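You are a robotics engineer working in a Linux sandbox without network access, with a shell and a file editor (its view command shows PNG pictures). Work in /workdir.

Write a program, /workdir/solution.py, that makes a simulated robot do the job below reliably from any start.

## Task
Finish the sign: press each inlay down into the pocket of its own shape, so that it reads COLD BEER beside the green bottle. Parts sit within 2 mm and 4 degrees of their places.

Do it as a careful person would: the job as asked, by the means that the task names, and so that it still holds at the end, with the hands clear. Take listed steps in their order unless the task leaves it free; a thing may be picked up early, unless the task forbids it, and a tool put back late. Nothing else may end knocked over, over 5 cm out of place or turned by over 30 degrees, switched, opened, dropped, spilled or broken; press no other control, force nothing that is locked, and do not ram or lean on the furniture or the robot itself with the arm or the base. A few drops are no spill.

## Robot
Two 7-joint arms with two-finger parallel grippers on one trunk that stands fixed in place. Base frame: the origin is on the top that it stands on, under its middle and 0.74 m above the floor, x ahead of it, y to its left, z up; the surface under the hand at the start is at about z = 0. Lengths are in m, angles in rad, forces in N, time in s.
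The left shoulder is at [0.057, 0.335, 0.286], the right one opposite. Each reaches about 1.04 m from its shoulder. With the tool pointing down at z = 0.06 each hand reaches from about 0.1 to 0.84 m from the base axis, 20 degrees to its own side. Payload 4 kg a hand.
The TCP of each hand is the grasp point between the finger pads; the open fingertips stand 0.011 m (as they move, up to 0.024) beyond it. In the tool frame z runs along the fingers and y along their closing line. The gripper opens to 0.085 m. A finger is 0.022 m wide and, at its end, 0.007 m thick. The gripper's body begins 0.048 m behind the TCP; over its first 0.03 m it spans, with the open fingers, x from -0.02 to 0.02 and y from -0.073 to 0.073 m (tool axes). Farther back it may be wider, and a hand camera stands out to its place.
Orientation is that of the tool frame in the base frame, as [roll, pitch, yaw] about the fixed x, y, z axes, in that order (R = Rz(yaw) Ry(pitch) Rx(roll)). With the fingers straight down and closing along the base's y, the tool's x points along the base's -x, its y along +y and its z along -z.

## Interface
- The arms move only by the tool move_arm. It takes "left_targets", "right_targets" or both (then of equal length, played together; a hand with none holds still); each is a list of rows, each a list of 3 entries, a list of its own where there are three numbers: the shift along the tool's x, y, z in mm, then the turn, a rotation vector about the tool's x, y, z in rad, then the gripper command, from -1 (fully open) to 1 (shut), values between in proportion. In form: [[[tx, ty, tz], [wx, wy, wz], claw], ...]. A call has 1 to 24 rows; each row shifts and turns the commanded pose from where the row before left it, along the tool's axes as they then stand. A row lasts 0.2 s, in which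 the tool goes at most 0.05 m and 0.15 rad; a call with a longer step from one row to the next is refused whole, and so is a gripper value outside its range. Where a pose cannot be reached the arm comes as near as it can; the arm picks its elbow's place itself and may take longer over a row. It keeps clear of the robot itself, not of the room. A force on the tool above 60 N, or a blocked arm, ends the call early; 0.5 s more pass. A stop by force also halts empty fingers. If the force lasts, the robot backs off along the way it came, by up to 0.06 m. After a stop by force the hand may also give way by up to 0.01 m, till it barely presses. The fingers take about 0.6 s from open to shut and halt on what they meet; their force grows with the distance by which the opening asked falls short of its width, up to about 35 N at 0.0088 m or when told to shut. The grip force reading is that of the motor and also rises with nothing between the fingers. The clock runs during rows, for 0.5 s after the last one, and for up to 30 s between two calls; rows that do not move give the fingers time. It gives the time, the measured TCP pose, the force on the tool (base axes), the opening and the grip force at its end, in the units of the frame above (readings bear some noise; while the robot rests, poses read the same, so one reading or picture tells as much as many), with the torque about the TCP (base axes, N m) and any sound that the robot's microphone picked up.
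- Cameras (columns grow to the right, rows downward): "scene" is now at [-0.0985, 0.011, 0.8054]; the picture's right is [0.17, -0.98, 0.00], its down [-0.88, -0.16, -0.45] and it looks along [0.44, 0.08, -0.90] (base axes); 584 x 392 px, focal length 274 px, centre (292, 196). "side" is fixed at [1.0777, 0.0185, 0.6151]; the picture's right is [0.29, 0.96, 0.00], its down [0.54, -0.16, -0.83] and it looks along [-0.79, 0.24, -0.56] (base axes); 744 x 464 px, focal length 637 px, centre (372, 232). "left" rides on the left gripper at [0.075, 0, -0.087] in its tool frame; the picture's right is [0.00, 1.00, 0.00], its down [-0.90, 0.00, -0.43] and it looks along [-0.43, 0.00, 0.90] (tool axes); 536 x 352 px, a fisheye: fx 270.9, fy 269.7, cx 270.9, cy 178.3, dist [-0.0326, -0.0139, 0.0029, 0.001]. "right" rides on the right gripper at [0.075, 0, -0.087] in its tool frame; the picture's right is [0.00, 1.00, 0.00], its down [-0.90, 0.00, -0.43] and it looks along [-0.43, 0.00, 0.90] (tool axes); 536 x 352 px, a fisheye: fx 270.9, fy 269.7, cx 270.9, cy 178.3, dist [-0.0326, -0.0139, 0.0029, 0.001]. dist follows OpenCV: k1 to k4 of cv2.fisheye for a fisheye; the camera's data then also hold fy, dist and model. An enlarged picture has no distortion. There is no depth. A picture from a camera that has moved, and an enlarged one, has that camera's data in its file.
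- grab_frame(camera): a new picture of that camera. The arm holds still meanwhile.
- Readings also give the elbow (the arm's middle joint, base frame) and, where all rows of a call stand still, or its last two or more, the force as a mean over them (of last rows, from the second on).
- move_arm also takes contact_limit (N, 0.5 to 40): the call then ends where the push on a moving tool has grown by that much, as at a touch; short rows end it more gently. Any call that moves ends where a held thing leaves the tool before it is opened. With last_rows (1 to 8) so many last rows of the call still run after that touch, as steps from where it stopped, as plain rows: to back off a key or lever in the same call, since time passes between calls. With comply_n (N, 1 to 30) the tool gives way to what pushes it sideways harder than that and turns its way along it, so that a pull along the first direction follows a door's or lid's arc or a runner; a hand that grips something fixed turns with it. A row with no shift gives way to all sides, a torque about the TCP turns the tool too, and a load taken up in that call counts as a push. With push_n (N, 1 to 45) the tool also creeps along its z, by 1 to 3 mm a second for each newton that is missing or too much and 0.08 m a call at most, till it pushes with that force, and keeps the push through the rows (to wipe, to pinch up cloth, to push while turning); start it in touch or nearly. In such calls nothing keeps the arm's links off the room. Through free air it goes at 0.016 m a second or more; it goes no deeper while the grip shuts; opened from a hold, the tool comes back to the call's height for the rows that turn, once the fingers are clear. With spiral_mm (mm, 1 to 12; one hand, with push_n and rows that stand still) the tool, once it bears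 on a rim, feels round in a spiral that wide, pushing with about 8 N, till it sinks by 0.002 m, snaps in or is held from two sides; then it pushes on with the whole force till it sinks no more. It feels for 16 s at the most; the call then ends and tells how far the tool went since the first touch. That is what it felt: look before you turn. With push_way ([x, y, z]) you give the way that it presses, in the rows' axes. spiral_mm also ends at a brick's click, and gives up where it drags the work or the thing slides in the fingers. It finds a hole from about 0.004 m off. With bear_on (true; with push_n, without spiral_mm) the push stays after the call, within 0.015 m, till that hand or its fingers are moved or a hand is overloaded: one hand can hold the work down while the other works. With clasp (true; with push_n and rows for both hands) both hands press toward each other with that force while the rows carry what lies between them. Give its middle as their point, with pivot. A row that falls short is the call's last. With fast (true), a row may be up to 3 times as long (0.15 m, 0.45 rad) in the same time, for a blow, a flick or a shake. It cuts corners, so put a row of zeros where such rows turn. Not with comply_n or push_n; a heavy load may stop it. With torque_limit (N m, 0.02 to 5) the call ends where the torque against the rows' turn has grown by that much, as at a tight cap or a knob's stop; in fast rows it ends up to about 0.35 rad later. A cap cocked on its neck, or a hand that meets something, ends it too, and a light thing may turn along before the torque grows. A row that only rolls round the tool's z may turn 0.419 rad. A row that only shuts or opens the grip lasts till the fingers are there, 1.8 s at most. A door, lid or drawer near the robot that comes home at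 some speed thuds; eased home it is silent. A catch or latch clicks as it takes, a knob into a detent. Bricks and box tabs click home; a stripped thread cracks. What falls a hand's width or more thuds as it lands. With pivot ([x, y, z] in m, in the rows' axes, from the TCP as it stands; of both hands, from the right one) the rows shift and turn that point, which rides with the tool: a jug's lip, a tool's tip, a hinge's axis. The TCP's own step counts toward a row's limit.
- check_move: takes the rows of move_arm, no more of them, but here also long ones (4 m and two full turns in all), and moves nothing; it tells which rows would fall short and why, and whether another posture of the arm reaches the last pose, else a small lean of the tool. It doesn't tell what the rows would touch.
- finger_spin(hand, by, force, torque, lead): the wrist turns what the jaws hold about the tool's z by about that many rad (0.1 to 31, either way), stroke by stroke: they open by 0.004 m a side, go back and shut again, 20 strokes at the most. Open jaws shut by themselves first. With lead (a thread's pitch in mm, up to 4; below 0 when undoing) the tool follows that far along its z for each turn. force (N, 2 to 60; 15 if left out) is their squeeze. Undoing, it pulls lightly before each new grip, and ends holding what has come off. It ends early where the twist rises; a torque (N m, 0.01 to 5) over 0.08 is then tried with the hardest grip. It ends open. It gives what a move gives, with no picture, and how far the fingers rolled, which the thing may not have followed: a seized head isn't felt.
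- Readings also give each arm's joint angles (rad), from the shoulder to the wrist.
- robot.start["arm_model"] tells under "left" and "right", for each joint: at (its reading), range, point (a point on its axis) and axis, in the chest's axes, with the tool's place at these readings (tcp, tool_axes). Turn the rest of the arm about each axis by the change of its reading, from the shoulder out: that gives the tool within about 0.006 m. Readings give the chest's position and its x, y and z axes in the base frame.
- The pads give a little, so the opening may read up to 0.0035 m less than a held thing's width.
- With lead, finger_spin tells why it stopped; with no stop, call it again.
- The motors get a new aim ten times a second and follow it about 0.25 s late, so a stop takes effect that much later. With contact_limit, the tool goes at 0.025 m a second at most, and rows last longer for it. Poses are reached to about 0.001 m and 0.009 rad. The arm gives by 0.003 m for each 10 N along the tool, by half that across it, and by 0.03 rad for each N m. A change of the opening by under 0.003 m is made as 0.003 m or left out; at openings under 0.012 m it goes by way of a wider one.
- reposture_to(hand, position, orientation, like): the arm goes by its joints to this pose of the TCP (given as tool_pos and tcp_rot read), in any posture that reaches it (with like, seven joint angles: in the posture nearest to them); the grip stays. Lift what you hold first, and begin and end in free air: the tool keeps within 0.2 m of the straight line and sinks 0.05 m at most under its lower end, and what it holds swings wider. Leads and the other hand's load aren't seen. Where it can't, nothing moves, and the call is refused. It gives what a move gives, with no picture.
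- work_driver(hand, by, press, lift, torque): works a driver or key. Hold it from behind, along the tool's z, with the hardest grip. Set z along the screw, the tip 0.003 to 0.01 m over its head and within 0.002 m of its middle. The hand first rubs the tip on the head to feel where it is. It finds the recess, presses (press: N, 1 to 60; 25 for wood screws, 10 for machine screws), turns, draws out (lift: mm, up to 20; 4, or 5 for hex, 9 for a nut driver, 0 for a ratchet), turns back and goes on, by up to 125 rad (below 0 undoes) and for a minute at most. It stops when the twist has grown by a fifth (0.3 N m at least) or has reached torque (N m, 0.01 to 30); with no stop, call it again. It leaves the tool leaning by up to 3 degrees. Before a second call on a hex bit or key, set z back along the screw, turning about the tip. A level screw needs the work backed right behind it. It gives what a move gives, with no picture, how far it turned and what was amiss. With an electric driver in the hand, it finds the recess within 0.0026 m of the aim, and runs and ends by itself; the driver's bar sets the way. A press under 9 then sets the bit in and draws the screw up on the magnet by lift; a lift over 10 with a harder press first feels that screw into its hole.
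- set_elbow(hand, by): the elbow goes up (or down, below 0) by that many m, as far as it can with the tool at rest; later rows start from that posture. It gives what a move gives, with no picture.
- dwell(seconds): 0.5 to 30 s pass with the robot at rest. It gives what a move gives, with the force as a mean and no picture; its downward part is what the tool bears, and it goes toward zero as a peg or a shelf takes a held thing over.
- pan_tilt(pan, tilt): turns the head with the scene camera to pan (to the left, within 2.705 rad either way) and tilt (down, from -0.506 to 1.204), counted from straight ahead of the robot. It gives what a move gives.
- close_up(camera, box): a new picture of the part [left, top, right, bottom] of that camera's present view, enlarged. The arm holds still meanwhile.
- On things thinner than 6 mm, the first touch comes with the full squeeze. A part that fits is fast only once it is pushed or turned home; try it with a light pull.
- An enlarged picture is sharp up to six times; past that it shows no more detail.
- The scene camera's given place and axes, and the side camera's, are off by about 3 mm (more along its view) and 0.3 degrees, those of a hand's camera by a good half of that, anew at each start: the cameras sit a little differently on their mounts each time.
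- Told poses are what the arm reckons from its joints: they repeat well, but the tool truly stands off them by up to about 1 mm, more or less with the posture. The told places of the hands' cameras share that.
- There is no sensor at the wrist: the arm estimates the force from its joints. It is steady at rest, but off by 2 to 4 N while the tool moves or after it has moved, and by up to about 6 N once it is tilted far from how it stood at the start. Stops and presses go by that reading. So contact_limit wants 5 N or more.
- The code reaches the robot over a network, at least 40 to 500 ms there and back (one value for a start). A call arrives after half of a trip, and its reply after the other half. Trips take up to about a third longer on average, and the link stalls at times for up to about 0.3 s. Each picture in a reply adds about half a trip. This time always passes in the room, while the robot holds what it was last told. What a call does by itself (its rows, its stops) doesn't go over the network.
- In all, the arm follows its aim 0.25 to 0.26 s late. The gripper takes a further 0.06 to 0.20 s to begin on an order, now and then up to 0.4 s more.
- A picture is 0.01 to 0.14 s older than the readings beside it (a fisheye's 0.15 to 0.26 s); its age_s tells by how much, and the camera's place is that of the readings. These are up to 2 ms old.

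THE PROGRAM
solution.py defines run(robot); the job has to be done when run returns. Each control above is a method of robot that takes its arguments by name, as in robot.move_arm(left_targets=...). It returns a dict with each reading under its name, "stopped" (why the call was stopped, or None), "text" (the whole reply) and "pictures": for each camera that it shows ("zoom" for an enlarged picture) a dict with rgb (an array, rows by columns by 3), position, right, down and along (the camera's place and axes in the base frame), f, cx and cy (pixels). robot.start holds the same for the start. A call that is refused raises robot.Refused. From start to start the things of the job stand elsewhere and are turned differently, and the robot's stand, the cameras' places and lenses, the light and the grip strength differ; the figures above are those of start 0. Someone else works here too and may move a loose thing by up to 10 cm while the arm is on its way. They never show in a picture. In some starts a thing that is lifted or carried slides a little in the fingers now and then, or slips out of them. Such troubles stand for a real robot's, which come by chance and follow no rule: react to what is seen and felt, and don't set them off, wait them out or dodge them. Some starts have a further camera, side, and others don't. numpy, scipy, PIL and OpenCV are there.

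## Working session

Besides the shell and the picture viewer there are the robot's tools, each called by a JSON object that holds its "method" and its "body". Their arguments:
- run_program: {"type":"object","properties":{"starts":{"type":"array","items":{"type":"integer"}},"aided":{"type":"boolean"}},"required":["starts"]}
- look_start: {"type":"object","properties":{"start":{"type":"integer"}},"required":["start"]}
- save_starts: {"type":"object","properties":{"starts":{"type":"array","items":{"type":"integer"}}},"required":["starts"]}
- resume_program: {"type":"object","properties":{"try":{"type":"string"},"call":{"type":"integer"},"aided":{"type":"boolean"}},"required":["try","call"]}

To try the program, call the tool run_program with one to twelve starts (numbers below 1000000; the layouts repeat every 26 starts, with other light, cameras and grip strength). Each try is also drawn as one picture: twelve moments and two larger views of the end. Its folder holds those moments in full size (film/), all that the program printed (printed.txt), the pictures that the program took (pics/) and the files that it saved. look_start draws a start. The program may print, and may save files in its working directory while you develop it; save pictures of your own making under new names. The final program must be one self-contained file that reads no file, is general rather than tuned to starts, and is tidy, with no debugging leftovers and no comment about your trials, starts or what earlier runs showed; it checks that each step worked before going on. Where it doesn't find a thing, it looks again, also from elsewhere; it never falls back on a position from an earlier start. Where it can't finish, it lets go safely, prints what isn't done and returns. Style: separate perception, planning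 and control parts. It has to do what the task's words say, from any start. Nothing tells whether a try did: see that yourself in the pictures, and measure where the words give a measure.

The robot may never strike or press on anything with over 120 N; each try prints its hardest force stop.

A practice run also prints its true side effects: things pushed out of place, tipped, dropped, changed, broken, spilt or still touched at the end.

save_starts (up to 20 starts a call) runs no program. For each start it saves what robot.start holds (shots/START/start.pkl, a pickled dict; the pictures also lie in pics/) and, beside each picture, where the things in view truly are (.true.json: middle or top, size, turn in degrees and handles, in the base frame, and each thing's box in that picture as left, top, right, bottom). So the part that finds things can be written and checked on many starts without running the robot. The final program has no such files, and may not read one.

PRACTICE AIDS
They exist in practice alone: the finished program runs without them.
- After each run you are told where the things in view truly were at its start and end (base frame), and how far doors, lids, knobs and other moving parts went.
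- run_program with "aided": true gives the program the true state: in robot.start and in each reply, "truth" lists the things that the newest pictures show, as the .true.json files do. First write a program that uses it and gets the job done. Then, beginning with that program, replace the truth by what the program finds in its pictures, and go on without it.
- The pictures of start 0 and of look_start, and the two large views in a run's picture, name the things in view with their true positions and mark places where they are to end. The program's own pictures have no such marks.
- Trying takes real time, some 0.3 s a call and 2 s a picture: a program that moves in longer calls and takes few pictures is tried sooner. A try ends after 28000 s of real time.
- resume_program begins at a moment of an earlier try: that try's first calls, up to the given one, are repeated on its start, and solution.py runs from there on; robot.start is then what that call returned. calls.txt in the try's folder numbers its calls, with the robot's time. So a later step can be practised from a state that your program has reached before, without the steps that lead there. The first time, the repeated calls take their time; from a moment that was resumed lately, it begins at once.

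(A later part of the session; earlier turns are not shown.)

{"method": "run_program", "body": {"starts": [37,30,31,32,52,53,54,55,56,57,58,59]}}

```text
start 37: the program ran to its end; ended at 418 s after 214 calls; force stops 0; side effects: none; picture: runs/015_start37/film.png
truly, at the start (base frame, m): letter-c inlay middle [0.51, 0.197, 0.009], turned -138.0 degrees; letter-o inlay middle [0.308, -0.132, 0.009], turned 67.0 degrees; letter-l inlay middle [0.431, 0.346, 0.009], turned 139.0 degrees; letter-d inlay middle [0.448, -0.157, 0.009], turned 155.0 degrees; letter-b inlay middle [0.426, 0.269, 0.009], turned 57.0 degrees; letter-e inlay middle [0.468, 0.035, 0.009], turned 113.0 degrees; letter-e inlay middle [0.469, 0.115, 0.009], turned -24.0 degrees; letter-r inlay middle [0.401, -0.066, 0.009], turned 14.0 degrees; bottle-shaped inlay middle [0.251, 0.349, 0.009], turned 90.0 degrees; sign board middle [0.285, 0.13, 0.009], turned 90.0 degrees
truly, at the end (base frame, m): letter-c inlay middle [0.248, 0.026, 0.021], turned 90.0 degrees; letter-o inlay middle [0.249, 0.078, 0.021], turned 90.0 degrees; letter-l inlay middle [0.248, 0.129, 0.021], turned 90.0 degrees; letter-d inlay middle [0.249, 0.182, 0.021], turned 90.0 degrees; letter-b inlay middle [0.32, 0.025, 0.021], turned 90.0 degrees; letter-e inlay middle [0.321, 0.078, 0.021], turned 90.0 degrees; letter-e inlay middle [0.32, 0.13, 0.021], turned 90.0 degrees; letter-r inlay middle [0.32, 0.181, 0.021], turned 90.0 degrees; bottle-shaped inlay middle [0.285, 0.236, 0.021], turned 90.0 degrees; handle hoop middle [0.185, -0.448, 0.041], turned 0.0 degrees
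All inlays are in their pockets.
clock 417.1 cpu 29

start 30: the program ran to its end; ended at 352 s after 214 calls; force stops 0; side effects: none; picture: runs/015_start30/film.png
truly, at the start (base frame, m): letter-c inlay middle [0.515, 0.211, 0.009], turned -28.0 degrees; letter-o inlay middle [0.153, -0.047, 0.009], turned -78.0 degrees; letter-l inlay middle [0.473, 0.335, 0.009], turned 153.0 degrees; letter-d inlay middle [0.384, -0.172, 0.009], turned -41.0 degrees; letter-b inlay middle [0.377, 0.346, 0.009], turned 91.0 degrees; letter-e inlay middle [0.421, 0.038, 0.009], turned 109.0 degrees; letter-e inlay middle [0.407, 0.16, 0.009], turned 13.0 degrees; letter-r inlay middle [0.338, -0.072, 0.009], turned 29.0 degrees; bottle-shaped inlay middle [0.249, 0.343, 0.009], turned -43.0 degrees; sign board middle [0.285, 0.13, 0.009], turned 90.0 degrees
truly, at the end (base frame, m): letter-c inlay middle [0.249, 0.026, 0.021], turned 90.0 degrees; letter-o inlay middle [0.249, 0.079, 0.021], turned -90.0 degrees; letter-l inlay middle [0.249, 0.131, 0.021], turned 90.0 degrees; letter-d inlay middle [0.249, 0.183, 0.021], turned 90.0 degrees; letter-b inlay middle [0.321, 0.026, 0.021], turned 90.0 degrees; letter-e inlay middle [0.321, 0.13, 0.021], turned 90.0 degrees; letter-e inlay middle [0.321, 0.078, 0.021], turned 90.0 degrees; letter-r inlay middle [0.321, 0.182, 0.021], turned 90.0 degrees; bottle-shaped inlay middle [0.285, 0.236, 0.021], turned 90.0 degrees; handle hoop middle [0.185, -0.448, 0.041], turned 0.0 degrees
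All inlays are in their pockets.
clock 352.2 cpu 33

start 31: the program ran to its end; ended at 709 s after 310 calls; force stops 0; side effects: none; picture: runs/015_start31/film.png
truly, at the start (base frame, m): letter-c inlay middle [0.502, 0.231, 0.009], turned -65.0 degrees; letter-o inlay middle [0.207, -0.138, 0.009], turned -15.0 degrees; letter-l inlay middle [0.498, 0.318, 0.009], turned 41.0 degrees; letter-d inlay middle [0.424, -0.032, 0.009], turned 35.0 degrees; letter-b inlay middle [0.412, 0.276, 0.009], turned -158.0 degrees; letter-e inlay middle [0.415, 0.119, 0.009], turned 132.0 degrees; letter-e inlay middle [0.43, 0.196, 0.009], turned -31.0 degrees; letter-r inlay middle [0.336, -0.062, 0.009], turned -159.0 degrees; bottle-shaped inlay middle [0.115, 0.213, 0.009], turned -108.0 degrees; sign board middle [0.285, 0.13, 0.009], turned 90.0 degrees
truly, at the end (base frame, m): letter-c inlay middle [0.249, 0.027, 0.021], turned 90.0 degrees; letter-o inlay middle [0.206, -0.14, 0.009], turned -15.0 degrees; letter-l inlay middle [0.249, 0.13, 0.021], turned 90.0 degrees; letter-d inlay middle [0.249, 0.183, 0.021], turned 90.0 degrees; letter-b inlay middle [0.321, 0.026, 0.021], turned 90.0 degrees; letter-e inlay middle [0.321, 0.078, 0.021], turned 90.0 degrees; letter-e inlay middle [0.321, 0.13, 0.021], turned 90.0 degrees; letter-r inlay middle [0.321, 0.182, 0.021], turned 90.0 degrees; bottle-shaped inlay middle [0.285, 0.236, 0.021], turned 90.0 degrees; handle hoop middle [0.185, -0.448, 0.041], turned 0.0 degrees
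Not done: O
clock 708.9 cpu 55

start 32: the program ran to its end; ended at 353 s after 220 calls; force stops 0; side effects: none; picture: runs/015_start32/film.png
truly, at the start (base frame, m): letter-c inlay middle [0.472, 0.215, 0.009], turned -58.0 degrees; letter-o inlay middle [0.113, -0.041, 0.009], turned 38.0 degrees; letter-l inlay middle [0.477, 0.324, 0.009], turned -123.0 degrees; letter-d inlay middle [0.45, -0.037, 0.009], turned -58.0 degrees; letter-b inlay middle [0.37, 0.342, 0.009], turned 46.0 degrees; letter-e inlay middle [0.419, 0.041, 0.009], turned -170.0 degrees; letter-e inlay middle [0.452, 0.111, 0.009], turned 104.0 degrees; letter-r inlay middle [0.26, -0.058, 0.009], turned 89.0 degrees; bottle-shaped inlay middle [0.191, 0.349, 0.009], turned 85.0 degrees; sign board middle [0.285, 0.13, 0.009], turned 90.0 degrees
truly, at the end (base frame, m): letter-c inlay middle [0.249, 0.027, 0.021], turned 90.0 degrees; letter-o inlay middle [0.248, 0.078, 0.021], turned 90.0 degrees; letter-l inlay middle [0.249, 0.13, 0.021], turned 90.0 degrees; letter-d inlay middle [0.248, 0.182, 0.021], turned 90.0 degrees; letter-b inlay middle [0.321, 0.026, 0.021], turned 90.0 degrees; letter-e inlay middle [0.321, 0.13, 0.021], turned 90.0 degrees; letter-e inlay middle [0.321, 0.079, 0.021], turned 90.0 degrees; letter-r inlay middle [0.321, 0.182, 0.021], turned 90.0 degrees; bottle-shaped inlay middle [0.285, 0.237, 0.021], turned 90.0 degrees; handle hoop middle [0.185, -0.448, 0.041], turned 0.0 degrees
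All inlays are in their pockets.
clock 352.7 cpu 27

start 52: the program ran to its end; ended at 361 s after 221 calls; force stops 0; side effects: none; picture: runs/015_start52/film.png
truly, at the start (base frame, m): letter-c inlay middle [0.441, 0.232, 0.009], turned 100.0 degrees; letter-o inlay middle [0.13, -0.121, 0.009], turned -149.0 degrees; letter-l inlay middle [0.52, 0.311, 0.009], turned 1.0 degrees; letter-d inlay middle [0.471, -0.124, 0.009], turned -55.0 degrees; letter-b inlay middle [0.443, 0.314, 0.009], turned -107.0 degrees; letter-e inlay middle [0.451, 0.065, 0.009], turned -164.0 degrees; letter-e inlay middle [0.434, 0.15, 0.009], turned 101.0 degrees; letter-r inlay middle [0.319, -0.094, 0.009], turned -93.0 degrees; bottle-shaped inlay middle [0.259, 0.317, 0.009], turned -91.0 degrees; sign board middle [0.285, 0.13, 0.009], turned 90.0 degrees
truly, at the end (base frame, m): letter-c inlay middle [0.249, 0.026, 0.021], turned 90.0 degrees; letter-o inlay middle [0.249, 0.078, 0.021], turned -90.0 degrees; letter-l inlay middle [0.249, 0.13, 0.021], turned 90.0 degrees; letter-d inlay middle [0.249, 0.181, 0.021], turned 90.0 degrees; letter-b inlay middle [0.321, 0.025, 0.021], turned 90.0 degrees; letter-e inlay middle [0.321, 0.129, 0.021], turned 90.0 degrees; letter-e inlay middle [0.322, 0.077, 0.021], turned 90.0 degrees; letter-r inlay middle [0.321, 0.181, 0.021], turned 90.0 degrees; bottle-shaped inlay middle [0.285, 0.236, 0.021], turned 90.0 degrees; handle hoop middle [0.185, -0.448, 0.041], turned 0.0 degrees
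All inlays are in their pockets.
clock 360.6 cpu 32

start 53: the program ran to its end; ended at 326 s after 206 calls; force stops 0; side effects: none; picture: runs/015_start53/film.png
truly, at the start (base frame, m): letter-c inlay middle [0.455, 0.226, 0.009], turned 136.0 degrees; letter-o inlay middle [0.131, -0.109, 0.009], turned 78.0 degrees; letter-l inlay middle [0.388, 0.31, 0.009], turned 97.0 degrees; letter-d inlay middle [0.412, -0.048, 0.009], turned -128.0 degrees; letter-b inlay middle [0.271, 0.353, 0.009], turned -30.0 degrees; letter-e inlay middle [0.487, -0.019, 0.009], turned 161.0 degrees; letter-e inlay middle [0.433, 0.131, 0.009], turned -161.0 degrees; letter-r inlay middle [0.393, -0.199, 0.009], turned 12.0 degrees; bottle-shaped inlay middle [0.117, 0.216, 0.009], turned 52.0 degrees; sign board middle [0.285, 0.13, 0.009], turned 90.0 degrees
truly, at the end (base frame, m): letter-c inlay middle [0.249, 0.025, 0.021], turned 90.0 degrees; letter-o inlay middle [0.249, 0.077, 0.021], turned 90.0 degrees; letter-l inlay middle [0.249, 0.129, 0.021], turned 90.0 degrees; letter-d inlay middle [0.249, 0.182, 0.021], turned 90.0 degrees; letter-b inlay middle [0.321, 0.025, 0.021], turned 90.0 degrees; letter-e inlay middle [0.321, 0.077, 0.021], turned 90.0 degrees; letter-e inlay middle [0.321, 0.129, 0.021], turned 90.0 degrees; letter-r inlay middle [0.321, 0.181, 0.021], turned 90.0 degrees; bottle-shaped inlay middle [0.285, 0.236, 0.021], turned 90.0 degrees; handle hoop middle [0.185, -0.448, 0.041], turned 0.0 degrees
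All inlays are in their pockets.
clock 326.1 cpu 27

start 54: the program ran to its end; ended at 386 s after 229 calls; force stops 0; side effects: none; picture: runs/015_start54/film.png
truly, at the start (base frame, m): letter-c inlay middle [0.443, 0.191, 0.009], turned -107.0 degrees; letter-o inlay middle [0.262, -0.132, 0.009], turned 15.0 degrees; letter-l inlay middle [0.466, 0.3, 0.009], turned -110.0 degrees; letter-d inlay middle [0.427, 0.033, 0.009], turned -167.0 degrees; letter-b inlay middle [0.337, 0.327, 0.009], turned 160.0 degrees; letter-e inlay middle [0.504, 0.056, 0.009], turned 11.0 degrees; letter-e inlay middle [0.424, 0.116, 0.009], turned 117.0 degrees; letter-r inlay middle [0.425, -0.06, 0.009], turned -59.0 degrees; bottle-shaped inlay middle [0.156, 0.283, 0.009], turned 164.0 degrees; sign board middle [0.285, 0.13, 0.009], turned 90.0 degrees
truly, at the end (base frame, m): letter-c inlay middle [0.249, 0.025, 0.021], turned 90.0 degrees; letter-o inlay middle [0.249, 0.077, 0.021], turned 90.0 degrees; letter-l inlay middle [0.249, 0.13, 0.021], turned 90.0 degrees; letter-d inlay middle [0.249, 0.182, 0.021], turned 90.0 degrees; letter-b inlay middle [0.322, 0.025, 0.021], turned 90.0 degrees; letter-e inlay middle [0.322, 0.129, 0.021], turned 90.0 degrees; letter-e inlay middle [0.321, 0.078, 0.021], turned 90.0 degrees; letter-r inlay middle [0.321, 0.181, 0.021], turned 90.0 degrees; bottle-shaped inlay middle [0.285, 0.236, 0.021], turned 90.0 degrees; handle hoop middle [0.185, -0.448, 0.041], turned 0.0 degrees
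All inlays are in their pockets.
clock 385.4 cpu 29

start 55: the program ran to its end; ended at 423 s after 310 calls; force stops 0; side effects: none; picture: runs/015_start55/film.png
truly, at the start (base frame, m): letter-c inlay middle [0.5, 0.126, 0.009], turned -158.0 degrees; letter-o inlay middle [0.149, 0.011, 0.009], turned -99.0 degrees; letter-l inlay middle [0.426, 0.295, 0.009], turned 15.0 degrees; letter-d inlay middle [0.464, -0.138, 0.009], turned -6.0 degrees; letter-b inlay middle [0.355, 0.324, 0.009], turned -120.0 degrees; letter-e inlay middle [0.44, -0.03, 0.009], turned -55.0 degrees; letter-e inlay middle [0.422, 0.111, 0.009], turned -156.0 degrees; letter-r inlay middle [0.357, -0.149, 0.009], turned -161.0 degrees; bottle-shaped inlay middle [0.06, 0.212, 0.009], turned -122.0 degrees; sign board middle [0.285, 0.13, 0.009], turned 90.0 degrees
truly, at the end (base frame, m): letter-c inlay middle [0.25, 0.026, 0.021], turned 90.0 degrees; letter-o inlay middle [0.249, 0.078, 0.021], turned -90.0 degrees; letter-l inlay middle [0.25, 0.13, 0.021], turned 90.0 degrees; letter-d inlay middle [0.249, 0.182, 0.021], turned 90.0 degrees; letter-b inlay middle [0.322, 0.027, 0.021], turned 90.0 degrees; letter-e inlay middle [0.321, 0.078, 0.021], turned 90.0 degrees; letter-e inlay middle [0.321, 0.131, 0.021], turned 90.0 degrees; letter-r inlay middle [0.321, 0.182, 0.021], turned 90.0 degrees; bottle-shaped inlay middle [0.285, 0.237, 0.021], turned 90.0 degrees; handle hoop middle [0.185, -0.448, 0.041], turned 0.0 degrees
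All inlays are in their pockets.
clock 422.4 cpu 36

start 56: the program ran to its end; ended at 349 s after 213 calls; force stops 0; side effects: none; picture: runs/015_start56/film.png
truly, at the start (base frame, m): letter-c inlay middle [0.515, 0.211, 0.009], turned -28.0 degrees; letter-o inlay middle [0.153, -0.047, 0.009], turned -78.0 degrees; letter-l inlay middle [0.473, 0.335, 0.009], turned 153.0 degrees; letter-d inlay middle [0.384, -0.172, 0.009], turned -41.0 degrees; letter-b inlay middle [0.377, 0.346, 0.009], turned 91.0 degrees; letter-e inlay middle [0.421, 0.038, 0.009], turned 109.0 degrees; letter-e inlay middle [0.407, 0.16, 0.009], turned 13.0 degrees; letter-r inlay middle [0.338, -0.072, 0.009], turned 29.0 degrees; bottle-shaped inlay middle [0.249, 0.343, 0.009], turned -43.0 degrees; sign board middle [0.285, 0.13, 0.009], turned 90.0 degrees
truly, at the end (base frame, m): letter-c inlay middle [0.249, 0.026, 0.021], turned 90.0 degrees; letter-o inlay middle [0.25, 0.077, 0.021], turned -90.0 degrees; letter-l inlay middle [0.249, 0.13, 0.021], turned 90.0 degrees; letter-d inlay middle [0.249, 0.182, 0.021], turned 90.0 degrees; letter-b inlay middle [0.321, 0.025, 0.021], turned 90.0 degrees; letter-e inlay middle [0.321, 0.129, 0.021], turned 89.0 degrees; letter-e inlay middle [0.321, 0.077, 0.021], turned 90.0 degrees; letter-r inlay middle [0.322, 0.182, 0.021], turned 90.0 degrees; bottle-shaped inlay middle [0.285, 0.236, 0.021], turned 90.0 degrees; handle hoop middle [0.185, -0.448, 0.041], turned 0.0 degrees
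All inlays are in their pockets.
clock 348.9 cpu 37

start 57: the program ran to its end; ended at 402 s after 224 calls; force stops 0; side effects: none; picture: runs/015_start57/film.png
truly, at the start (base frame, m): letter-c inlay middle [0.502, 0.231, 0.009], turned -65.0 degrees; letter-o inlay middle [0.207, -0.138, 0.009], turned -15.0 degrees; letter-l inlay middle [0.498, 0.318, 0.009], turned 41.0 degrees; letter-d inlay middle [0.424, -0.032, 0.009], turned 35.0 degrees; letter-b inlay middle [0.412, 0.277, 0.009], turned -158.0 degrees; letter-e inlay middle [0.415, 0.119, 0.009], turned 133.0 degrees; letter-e inlay middle [0.43, 0.196, 0.009], turned -31.0 degrees; letter-r inlay middle [0.336, -0.062, 0.009], turned -159.0 degrees; bottle-shaped inlay middle [0.115, 0.213, 0.009], turned -108.0 degrees; sign board middle [0.285, 0.13, 0.009], turned 90.0 degrees
truly, at the end (base frame, m): letter-c inlay middle [0.249, 0.026, 0.021], turned 90.0 degrees; letter-o inlay middle [0.248, 0.078, 0.021], turned -90.0 degrees; letter-l inlay middle [0.249, 0.131, 0.021], turned 90.0 degrees; letter-d inlay middle [0.249, 0.183, 0.021], turned 90.0 degrees; letter-b inlay middle [0.32, 0.027, 0.021], turned 90.0 degrees; letter-e inlay middle [0.321, 0.078, 0.021], turned 90.0 degrees; letter-e inlay middle [0.321, 0.13, 0.021], turned 90.0 degrees; letter-r inlay middle [0.321, 0.182, 0.021], turned 90.0 degrees; bottle-shaped inlay middle [0.285, 0.237, 0.021], turned 90.0 degrees; handle hoop middle [0.185, -0.448, 0.041], turned 0.0 degrees
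All inlays are in their pockets.
clock 402.0 cpu 33

start 58: the program ran to its end; ended at 377 s after 230 calls; force stops 0; side effects: none; picture: runs/015_start58/film.png
truly, at the start (base frame, m): letter-c inlay middle [0.472, 0.215, 0.009], turned -58.0 degrees; letter-o inlay middle [0.113, -0.041, 0.009], turned 38.0 degrees; letter-l inlay middle [0.477, 0.324, 0.009], turned -123.0 degrees; letter-d inlay middle [0.45, -0.037, 0.009], turned -58.0 degrees; letter-b inlay middle [0.37, 0.342, 0.009], turned 46.0 degrees; letter-e inlay middle [0.419, 0.041, 0.009], turned -170.0 degrees; letter-e inlay middle [0.452, 0.111, 0.009], turned 104.0 degrees; letter-r inlay middle [0.26, -0.058, 0.009], turned 89.0 degrees; bottle-shaped inlay middle [0.191, 0.349, 0.009], turned 85.0 degrees; sign board middle [0.285, 0.13, 0.009], turned 90.0 degrees
truly, at the end (base frame, m): letter-c inlay middle [0.249, 0.025, 0.021], turned 90.0 degrees; letter-o inlay middle [0.249, 0.078, 0.021], turned 90.0 degrees; letter-l inlay middle [0.25, 0.129, 0.021], turned 90.0 degrees; letter-d inlay middle [0.249, 0.182, 0.021], turned 90.0 degrees; letter-b inlay middle [0.322, 0.025, 0.021], turned 90.0 degrees; letter-e inlay middle [0.321, 0.129, 0.021], turned 90.0 degrees; letter-e inlay middle [0.321, 0.077, 0.021], turned 90.0 degrees; letter-r inlay middle [0.321, 0.182, 0.021], turned 90.0 degrees; bottle-shaped inlay middle [0.285, 0.236, 0.021], turned 90.0 degrees; handle hoop middle [0.185, -0.448, 0.041], turned 0.0 degrees
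All inlays are in their pockets.
clock 376.4 cpu 35

start 59: the program ran to its end; ended at 371 s after 214 calls; force stops 0; side effects: none; picture: runs/015_start59/film.png
truly, at the start (base frame, m): letter-c inlay middle [0.41, 0.154, 0.009], turned 104.0 degrees; letter-o inlay middle [0.122, 0.06, 0.009], turned -83.0 degrees; letter-l inlay middle [0.449, 0.269, 0.009], turned 137.0 degrees; letter-d inlay middle [0.338, -0.143, 0.009], turned 166.0 degrees; letter-b inlay middle [0.37, 0.347, 0.009], turned -124.0 degrees; letter-e inlay middle [0.302, -0.065, 0.009], turned -176.0 degrees; letter-e inlay middle [0.484, 0.18, 0.009], turned 136.0 degrees; letter-r inlay middle [0.175, -0.156, 0.009], turned 74.0 degrees; bottle-shaped inlay middle [0.236, 0.326, 0.009], turned 105.0 degrees; sign board middle [0.285, 0.13, 0.009], turned 90.0 degrees
truly, at the end (base frame, m): letter-c inlay middle [0.248, 0.027, 0.021], turned 90.0 degrees; letter-o inlay middle [0.248, 0.079, 0.021], turned -90.0 degrees; letter-l inlay middle [0.249, 0.13, 0.021], turned 90.0 degrees; letter-d inlay middle [0.249, 0.183, 0.021], turned 90.0 degrees; letter-b inlay middle [0.321, 0.026, 0.021], turned 90.0 degrees; letter-e inlay middle [0.32, 0.079, 0.021], turned 90.0 degrees; letter-e inlay middle [0.32, 0.13, 0.021], turned 90.0 degrees; letter-r inlay middle [0.321, 0.182, 0.021], turned 90.0 degrees; bottle-shaped inlay middle [0.285, 0.237, 0.021], turned 90.0 degrees; handle hoop middle [0.185, -0.448, 0.041], turned 0.0 degrees
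All inlays are in their pockets.
clock 370.5 cpu 30
```

```bash
cd /workdir; cat > dev/sum.sh <<'E'
#!/bin/bash
for d in runs/$1_start*; do echo "== ${d#runs/} noroute $(grep -c 'no route' $d/debug.txt) spirals $(grep -c 'first touch' $d/debug.txt) insp $(grep -c INSPECT $d/debug.txt) low: $(grep -E 'sup 0.[0-6]' $d/debug.txt | awk '{printf "%s %s %s%s; ", $1,$2,$(NF-1),$NF}')"; grep -E "^the|^drop|^no " $d/debug.txt | cut -c1-120 | uniq -c; done
E
dev/sum.sh 015; grep -n -A8 -m2 "PLAN.*'O'" runs/015_start31/debug.txt | cut -c1-200
```

```text
== 015_start30 noroute 0 spirals 0 insp 1 low: 
      1 the left arm did not arrive (stopped in row 5 (left hand): the held thing left the tool; the commanded pose is now the m
== 015_start31 noroute 1 spirals 3 insp 0 low: 
      1 the C does not go into its pocket
      1 the R is not in the fingers
== 015_start32 noroute 0 spirals 0 insp 0 low: 
      1 the left arm did not arrive (stopped in row 3 (left hand): the held thing left the tool; the commanded pose is now the m
== 015_start37 noroute 0 spirals 0 insp 0 low: 
      1 the right arm did not arrive (stopped in row 3 (right hand): the held thing left the tool; the commanded pose is now the
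== 015_start52 noroute 0 spirals 0 insp 1 low: 
      1 the right arm did not arrive (stopped in row 20 (right hand): the held thing left the tool; the commanded pose is now th
== 015_start53 noroute 0 spirals 0 insp 1 low: 
== 015_start54 noroute 18 spirals 0 insp 0 low: 
      1 the left arm did not arrive (it fell short)
== 015_start55 noroute 66 spirals 1 insp 0 low: fit L 0.64#43; 
      1 the bottle is not in the fingers
      2 the right arm did not arrive (it fell short)
== 015_start56 noroute 0 spirals 0 insp 2 low: 
      1 the R is not where it was seen
== 015_start57 noroute 1 spirals 1 insp 0 low: 
      1 the left arm did not arrive (stopped in row 5 (left hand): the held thing left the tool; the commanded pose is now the m
== 015_start58 noroute 0 spirals 0 insp 1 low: 
      1 the left arm did not arrive (stopped in row 6 (left hand): the held thing left the tool; the commanded pose is now the m
      1 the right arm did not arrive (stopped in row 3 (right hand): the held thing left the tool; the commanded pose is now the
== 015_start59 noroute 0 spirals 1 insp 0 low: 
      1 the E is not in the fingers
31:PLAN t=160 left ('O', 0, 0) cost 0.0 at [ 208. -137.   17.] tilt 0.00 room 11.5
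32-   fit C [ 0.   0.  -0.  -0.1 -0.1 -0. ] sup 0.99 #24
33:PLAN t=165 left ('O', 0, 0) cost 0.0 at [502. 230.  18.] tilt 0.00 room 11.5
34-   fit C [0. 0. 0. 0. 0. 0.] sup 0.99 #26
35-PLAN t=171 left ('L', 0, 0) cost 0.0 at [498. 317.  18.] tilt 0.00 room 11.5
36-   fit L [ 0.   0.  -0.  -0.1 -0.  -0. ] sup 1.00 #28
37-   fit L [ -0.6   0.1   0.1   1.8 -13.2  -2.2] sup 0.94 #29
38-   pocket L [-1.6  0.5 -0.1  0.  -0.2 -0.2] sup 0.96 #30
39-   fit L [-0.2  0.1  0.6 -0.2 -5.5  1.4] sup 0.92 #31
40-   lined [ 0.   0.2 20.1 -3.   5.6 -2.2] held [  1.1   0.2  -0.2  -1.6 -18.7   0.8]
41-   press 10 [-0.2  0.6 12.6 -5.   0.6 -2.1] F [2.1, 2.6, 2.7] gap 0.0479
```

```bash
cd /workdir && cat runs/015_start31/debug.txt | head -120
```

```text
mount [ 0.8  2.7  1.5 -1.2  2.9  1.3] board [ 285.3  128.8   18.     0.     0.  1569.3] [array([ 0. , -0. , -0.1,  0.2,  2. ,  0.4]), array([-0. ,  0. ,  0.1, -3.3,  3. , -0.4])]
mount [-0.7  0.6 -2.6  1.3  0.3  0.3] board [ 285.6  129.8   18.     0.     0.  1569.2] [array([ 0. , -0. ,  0.1, -1.6,  3. , -0.2]), array([-0. ,  0. , -0.2, -0.4,  2.5,  0.2])]
   found #4 [('E', 416, 119, 18, 132, 0.0), ('bottle', 116, 212, 18, -107, 0.0), ('E', 431, 195, 18, -32, 0.0), ('B', 413, 276, 18, -158, 0.0), ('D', 424, -31, 18, 34, 0.0), ('O', 208, -137, 17, 165, 0.0), ('R', 336, -61, 18, -159, 0.0), ('O', 502, 230, 18, 114, 0.0), ('L', 498, 317, 18, 41, 0.0)]
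PLAN t=51 left ('E', 0, 0) cost 0.0 at [416. 119.  18.] tilt 0.00 room 11.5
   fit E [ 0.   0.  -0.  -0.  -0.1 -0. ] sup 1.00 #6
   fit E [ -0.2   0.3   0.2  -0.9 -12.    1.4] sup 0.98 #7
   pocket E [-1.2  0.5  0.5 -0.3  0.8  1. ] sup 0.82 #8
   fit E [-0.2 -0.2  0.   0.4 -2.4 -1.3] sup 0.95 #9
   lined [-0.2 -0.1 20.5 -0.6 -3.2  0.4] held [  0.6   0.1  -0.1   0.4 -14.4  -0. ]
   press 10 [-0.3 -0.2 11.7  0.4  2.8 -4.6] F [-0.4, 0.7, 2.3] gap 0.0479
   press 20 [-0.3 -0.5 11.2  0.4  2.8 -4.6] F [0.8, 1.4, 2.0] gap 0.0479
   fit E [-0.6 -0.5 -0.2 -2.3  4.1 -4. ] sup 1.00 #10
PLAN t=88 left ('E', 0, 3.141592653589793) cost 0.0 at [431. 195.  18.] tilt 0.00 room 11.5
   fit E [ 0. -0.  0.  0. -0. -0.] sup 0.96 #12
   fit E [-1.3 -0.1  0.4  1.8  3.   2. ] sup 0.79 #13
   pocket E [-0.6  0.4  0.2  0.  -0.2 -0.1] sup 0.80 #14
   fit E [-0.3  0.3 -0.   0.7 14.   0.2] sup 0.84 #15
   lined [-0.5 -0.3 19.4  3.1 -1.8  2.2] held [ -0.9  -0.2  -0.3   2.5 -19.   -2.3]
   press 10 [ 0.1 -0.2 11.9 -1.1  1.2  0.1] F [-0.5, 0.4, 0.9] gap 0.0479
   press 20 [ 0.  -0.4 11.4 -3.1 -1.8  1.1] F [-0.5, 0.4, 0.7] gap 0.0479
   fit E [-0.  -0.5 -0.2 -1.2 -7.  -0.5] sup 0.96 #16
PLAN t=124 left ('B', 0, 0) cost 0.0 at [413. 276.  18.] tilt 0.00 room 11.5
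   fit B [-0. -0.  0.  0.  0. -0.] sup 1.00 #18
   fit B [-1.6  0.3 -0.1 -1.7 -8.6  2.1] sup 0.98 #19
   pocket B [-1.5  0.3  0.9 -0.1  0.4  0.5] sup 0.81 #20
   fit B [ 0.1 -0.1 -0.4 -0.4 -3.6 -0.3] sup 0.94 #21
   lined [ 0.3  0.3 20.3 -3.5  3.3 -1.3] held [  1.6   0.2   0.3   2.1 -10.2  -1.8]
   press 10 [ 0.1  0.7 10.5 -0.3 -1.7 -1.3] F [-0.2, 2.3, 1.2] gap 0.0479
   press 20 [ 0.2 -0.2  9.9 -4.5  6.3 -0.2] F [0.2, 2.2, 0.4] gap 0.0479
   fit B [-0.6 -0.3 -0.9 -1.5  6.8 -4.1] sup 1.00 #22
PLAN t=160 left ('O', 0, 0) cost 0.0 at [ 208. -137.   17.] tilt 0.00 room 11.5
   fit C [ 0.   0.  -0.  -0.1 -0.1 -0. ] sup 0.99 #24
PLAN t=165 left ('O', 0, 0) cost 0.0 at [502. 230.  18.] tilt 0.00 room 11.5
   fit C [0. 0. 0. 0. 0. 0.] sup 0.99 #26
PLAN t=171 left ('L', 0, 0) cost 0.0 at [498. 317.  18.] tilt 0.00 room 11.5
   fit L [ 0.   0.  -0.  -0.1 -0.  -0. ] sup 1.00 #28
   fit L [ -0.6   0.1   0.1   1.8 -13.2  -2.2] sup 0.94 #29
   pocket L [-1.6  0.5 -0.1  0.  -0.2 -0.2] sup 0.96 #30
   fit L [-0.2  0.1  0.6 -0.2 -5.5  1.4] sup 0.92 #31
   lined [ 0.   0.2 20.1 -3.   5.6 -2.2] held [  1.1   0.2  -0.2  -1.6 -18.7   0.8]
   press 10 [-0.2  0.6 12.6 -5.   0.6 -2.1] F [2.1, 2.6, 2.7] gap 0.0479
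   press 20 [-0.9  0.1 12.  -5.   2.6 -2.1] F [0.9, 1.3, 1.7] gap 0.0479
   fit L [-0.4 -0.   0.3 -3.4  0.8 -3.6] sup 1.00 #32
PLAN t=202 left ('C', 0, 0) cost 0.0 at [ 207. -140.   18.] tilt 0.00 room 11.5
   fit C [ 0.   0.  -0.  -0.  -0.1 -0. ] sup 1.00 #34
   fit C [-0.9  0.3  0.4  0.7 -7.5 -0.9] sup 0.88 #35
   pocket C [-1.7  0.6  0.  -0.8  0.3  2.8] sup 0.87 #36
   fit C [ 0.2 -0.2 -0.3  0.5 -4.5 -0.5] sup 0.98 #37
   lined [-0.5  0.3 19.3  1.6 -3.3  2.2] held [  0.4   0.1   0.1  -1.2 -15.    1.3]
   press 10 [ 0.3  0.4 17.4  1.6 -3.3  2.2] F [0.0, 0.8, 0.7] gap 0.0479
   !! 248.1 ['the left tool went since the first touch: [0.0001, 0.0032, -0.0002]']
   fit C [ -0.1   0.2   0.9  -0.1 -10.8   0.1] sup 0.93 #38
   pocket C [-0.3  0.4  0.2 -0.7  0.4  1.8] sup 0.91 #39
   fit C [ 0.1  0.  -0.2 -0.8 -7.6 -0. ] sup 0.99 #40
   lined [ 0.1 -0.2 20.   0.2  0.9  0.6] held [  0.6   0.3  -0.5  -0.2 -33.4   1.3]
   press 10 [ 0.3 -0.5 17.4  0.2 -2.1  0.5] F [-0.1, 1.9, 0.8] gap 0.0479
   !! 276.2 ['the left tool went since the first touch: [-0.0013, 0.003, -0.0002]']
   fit C [ -0.1  -0.1   0.4   0.8 -16.6  -0.1] sup 0.95 #41
   pocket C [ 0.1 -0.2 -0.2 -0.7  0.2 -0.2] sup 0.90 #42
   fit C [-0.2 -0.3 -0.1  0.1 -4.6 -0.7] sup 0.99 #43
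   lined [-0.5 -0.6 20.  -3.2 -3.6  6.3] held [  1.2  -0.1  -0.8  -1.2 -54.7   2. ]
   press 10 [-0.2 -0.4 17.8 -3.2 -3.6  6.3] F [0.0, 0.8, 1.8] gap 0.0479
   !! 309.8 ['the left tool went since the first touch: [-0.002, 0.0026, -0.0001]']
the C does not go into its pocket
   found #44 [('E', 328, 131, 19, 90, 0.0), ('E', 328, 79, 18, 90, 0.0), ('B', 327, 26, 18, 90, 0.0), ('bottle', 116, 212, 18, -108, 0.0), ('D', 424, -31, 18, 34, 0.0), ('O', 207, -138, 17, 165, 0.0), ('R', 336, -61, 18, -159, 0.0), ('O', 503, 230, 18, 113, 0.0), ('L', 255, 130, 18, 90, 0.0)]
   check: right hand would fall short: row 7, 8, 9, 10, 11, 12, 13, 14, 15, 16, 17 (row 7: the arm would meet the other arm; short by 0.022 m and 0.105 rad; another posture of the arm reaches the last pose)
   no route right
PLAN t=330 right ('bottle', 0, 3.141592653589793) cost 0.0 at [116. 212.  18.] tilt 0.00 room 11.5
   fit bottle [-0.   0.  -0.  -0.1 -1.8 -0. ] sup 0.99 #46
   fit bottle [-0.1 -0.5  0.6  2.   0.1  4.2] sup 0.98 #47
   pocket bottle [-0.3  0.8 -0.1  0.1  1.2 -0.7] sup 0.91 #48
   fit bottle [ 0.   0.4 -0.3 -7.5 -0.4  0.6] sup 0.99 #49
   lined [-0.9 -0.6 19.5 -3.6  6.1  0.5] held [ 0.4 -0.1 -0.  -0.3 -7.5 -4.8]
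   press 10 [ 0.1 -0.5 11.8 -7.6  5.1  0.5] F [0.3, 0.8, 0.7] gap 0.034
   press 20 [ 0.3 -0.4 11.6 -7.6 -2.1  1.5] F [0.1, 0.7, -0.6] gap 0.034
   fit bottle [ 0.2 -0.6 -0.3  3.3 -3.6  0.5] sup 0.99 #50
PLAN t=376 right ('D', 0, 3.141592653589793) cost 0.0 at [424. -31.  18.] tilt 0.00 room 11.5
   fit D [-0.   0.   0.  -0.2 -0.1  0.1] sup 0.99 #52
   fit D [ 0.1  0.1  0.4  0.7 15.8  1.2] sup 0.77 #53
   pocket D [ 0.5  0.8  0.3 -0.7 -0.2  0.2] sup 0.97 #54
   fit D [ 0.1  0.2  0.2 -0.7  1.6 -0.8] sup 0.80 #55
   lined [ 0.2 -0.2 20.2 -5.8 -0.4 -0.1] held [  0.8  -0.3  -1.1   0.1 -15.4  -0.4]
   press 10 [-0.2 -0.2 12.1 -0.8  3.6  0. ] F [0.0, 0.5, 0.1] gap 0.0479
   press 20 [ 0.1 -0.3 11.7 -0.8  3.6  0. ] F [-1.1, 0.1, 0.4] gap 0.0479
   fit D [ 0.2 -0.3 -0.  -3.  -3.1 -2.1] sup 1.00 #56
PLAN t=420 left ('O', 0, 0) cost 0.0 at [503. 230.  18.] tilt 0.00 room 11.5
   fit C [ 0.   0.   0.  -0.  -0.   0.1] sup 0.99 #58
PLAN t=428 left ('C', 0, 3.141592653589793) cost 0.0 at [502. 230.  18.] tilt 0.00 room 11.5
   fit C [-0.  -0.  -0.   0.1  0.1 -0. ] sup 0.99 #60
   fit C [-1.9  0.2  0.8 -0.2 -1.4 -0.1] sup 0.79 #61
   pocket C [-0.7  0.7 -0.3  0.1  0.2  0.8] sup 0.81 #62
   fit C [-0.2  0.3 -0.5  0.4 11.2  0.1] sup 0.80 #63
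   lined [-0.2 -0.3 19.3  1.6 -3.4 -1. ] held [-2.4 -0.5 -0.3  0.1 -7.8  0. ]
   press 10 [ 0.2  0.4 12.3  1.6 -3.4 -1. ] F [-1.4, 1.2, 1.9] gap 0.0479
   press 20 [ 0.2  0.3 12.1  0.4  0.6  0.9] F [-1.1, 0.2, 1.6] gap 0.0479
   fit C [ 0.3 -0.2  0.6 -0.9 -2.4 -0. ] sup 0.99 #64
PLAN t=464 left ('R', 0, 0) cost 1.2 at [336. -61.  18.] tilt 0.00 room 11.5
   fit R [ 0.  -0.  -0.   0.1  0.3 -0. ] sup 1.00 #66
the R is not in the fingers
   found #67 [('E', 328, 132, 19, 90, 0.0), ('E', 328, 79, 18, 90, 0.0), ('B', 327, 27, 18, 90, 0.0), ('D', 255, 185, 19, 90, 0.0), ('bottle', 292, 239, 19, 90, 0.0), ('R', 246, -63, 18, -140, 0.0), ('O', 207, -138, 17, 165, 0.0), ('C', 255, 27, 19, 90, 0.0), ('L', 255, 131, 18, 90, 0.0)]
PLAN t=485 left ('R', 0, 3.141592653589793) cost 1.2 at [246. -63.  18.] tilt 0.00 room 11.5
   fit R [-0.  -0.   0.   0.6  1.5 -0.1] sup 1.00 #69
   fit R [-1.8  0.5  0.2  0.6  0.3  0.7] sup 0.93 #70
   pocket R [-0.4  0.9  0.1 -0.7 -0.8  1. ] sup 0.90 #71
   fit R [ 0.1 -0.2 -0.4 -0.2  0.8 -0.2] sup 0.93 #72
   lined [-0.1 -0.6 20.2 -5.5 -0.1 -4.7] held [-1.2 -0.3  0.4  0.3  0.9 -0.5]
   press 10 [ 0.6 -0.1 12.1 -4.5 -0.1 -3.9] F [-0.6, 1.2, 2.3] gap 0.0479
   press 20 [ 0.6 -0.3 11.9 -5.5 -0.1 -4.7] F [0.8, 0.7, 0.1] gap 0.0479
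   fit R [ 0.4 -0.2 -0.1 -1.3 -0.8 -6.2] sup 1.00 #73
PLAN t=534 left ('O', 0, 0) cost 0.0 at [ 207. -138.   17.] tilt 0.00 room 11.5
   fit C [ 0.   0.  -0.  -0.1 -0.1 -0.1] sup 1.00 #75
   found #76 [('E', 328, 132, 19, 90, 0.0), ('E', 328, 79, 18, 90, 0.0), ('B', 328, 27, 18, 90, 0.0), ('D', 255, 185, 19, 90, 0.0), ('R', 328, 185, 19, 89, 0.0), ('bottle', 292, 239, 19, 90, 0.0), ('O', 207, -138, 17, 165, 0.0), ('C', 255, 27, 19, 90, 0.0), ('L', 255, 131, 18, 89, 0.0)]
PLAN t=548 left ('O', 0, 0) cost 0.0 at [ 207. -138.   17.] tilt 0.00 room 11.5
   fit C [ 0.   0.  -0.  -0.1 -0.  -0. ] sup 1.00 #78
   found #79 [('E', 328, 132, 19, 90, 0.0), ('E', 328, 79, 18, 90, 0.0), ('B', 328, 27, 18, 90, 0.0), ('D', 255, 185, 19, 90, 0.0), ('R', 328, 185, 19, 89, 0.0), ('bottle', 292, 239, 19, 90, 0.0), ('O', 207, -138, 17, 165, 0.0), ('C', 255, 27, 19, 90, 0.0), ('L', 255, 131, 18, 90, 0.0)]
PLAN t=573 left ('O', 0, 0) cost 0.0 at [ 207. -138.   17.] tilt 0.00 room 11.5
   fit C [ 0.  0. -0. -0. -0. -0.] sup 1.00 #81
   found #82 [('E', 328, 132, 19, 90, 0.0), ('E', 328, 79, 18, 90, 0.0), ('B', 328, 27, 18, 90, 0.0), ('D', 255, 185, 19, 90, 0.0), ('R', 328, 185, 19, 89, 0.0), ('bottle', 292, 239, 19, 90, 0.0), ('O', 207, -138, 17, 165, 0.0), ('C', 255, 27, 19, 90, 0.0), ('L', 255, 131, 18, 89, 0.0)]
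PLAN t=595 left ('O', 0, 0) cost 0.0 at [ 207. -138.   17.] tilt 0.00 room 11.5
   fit C [ 0.   0.  -0.  -0.1 -0.  -0.1] sup 0.99 #84
```

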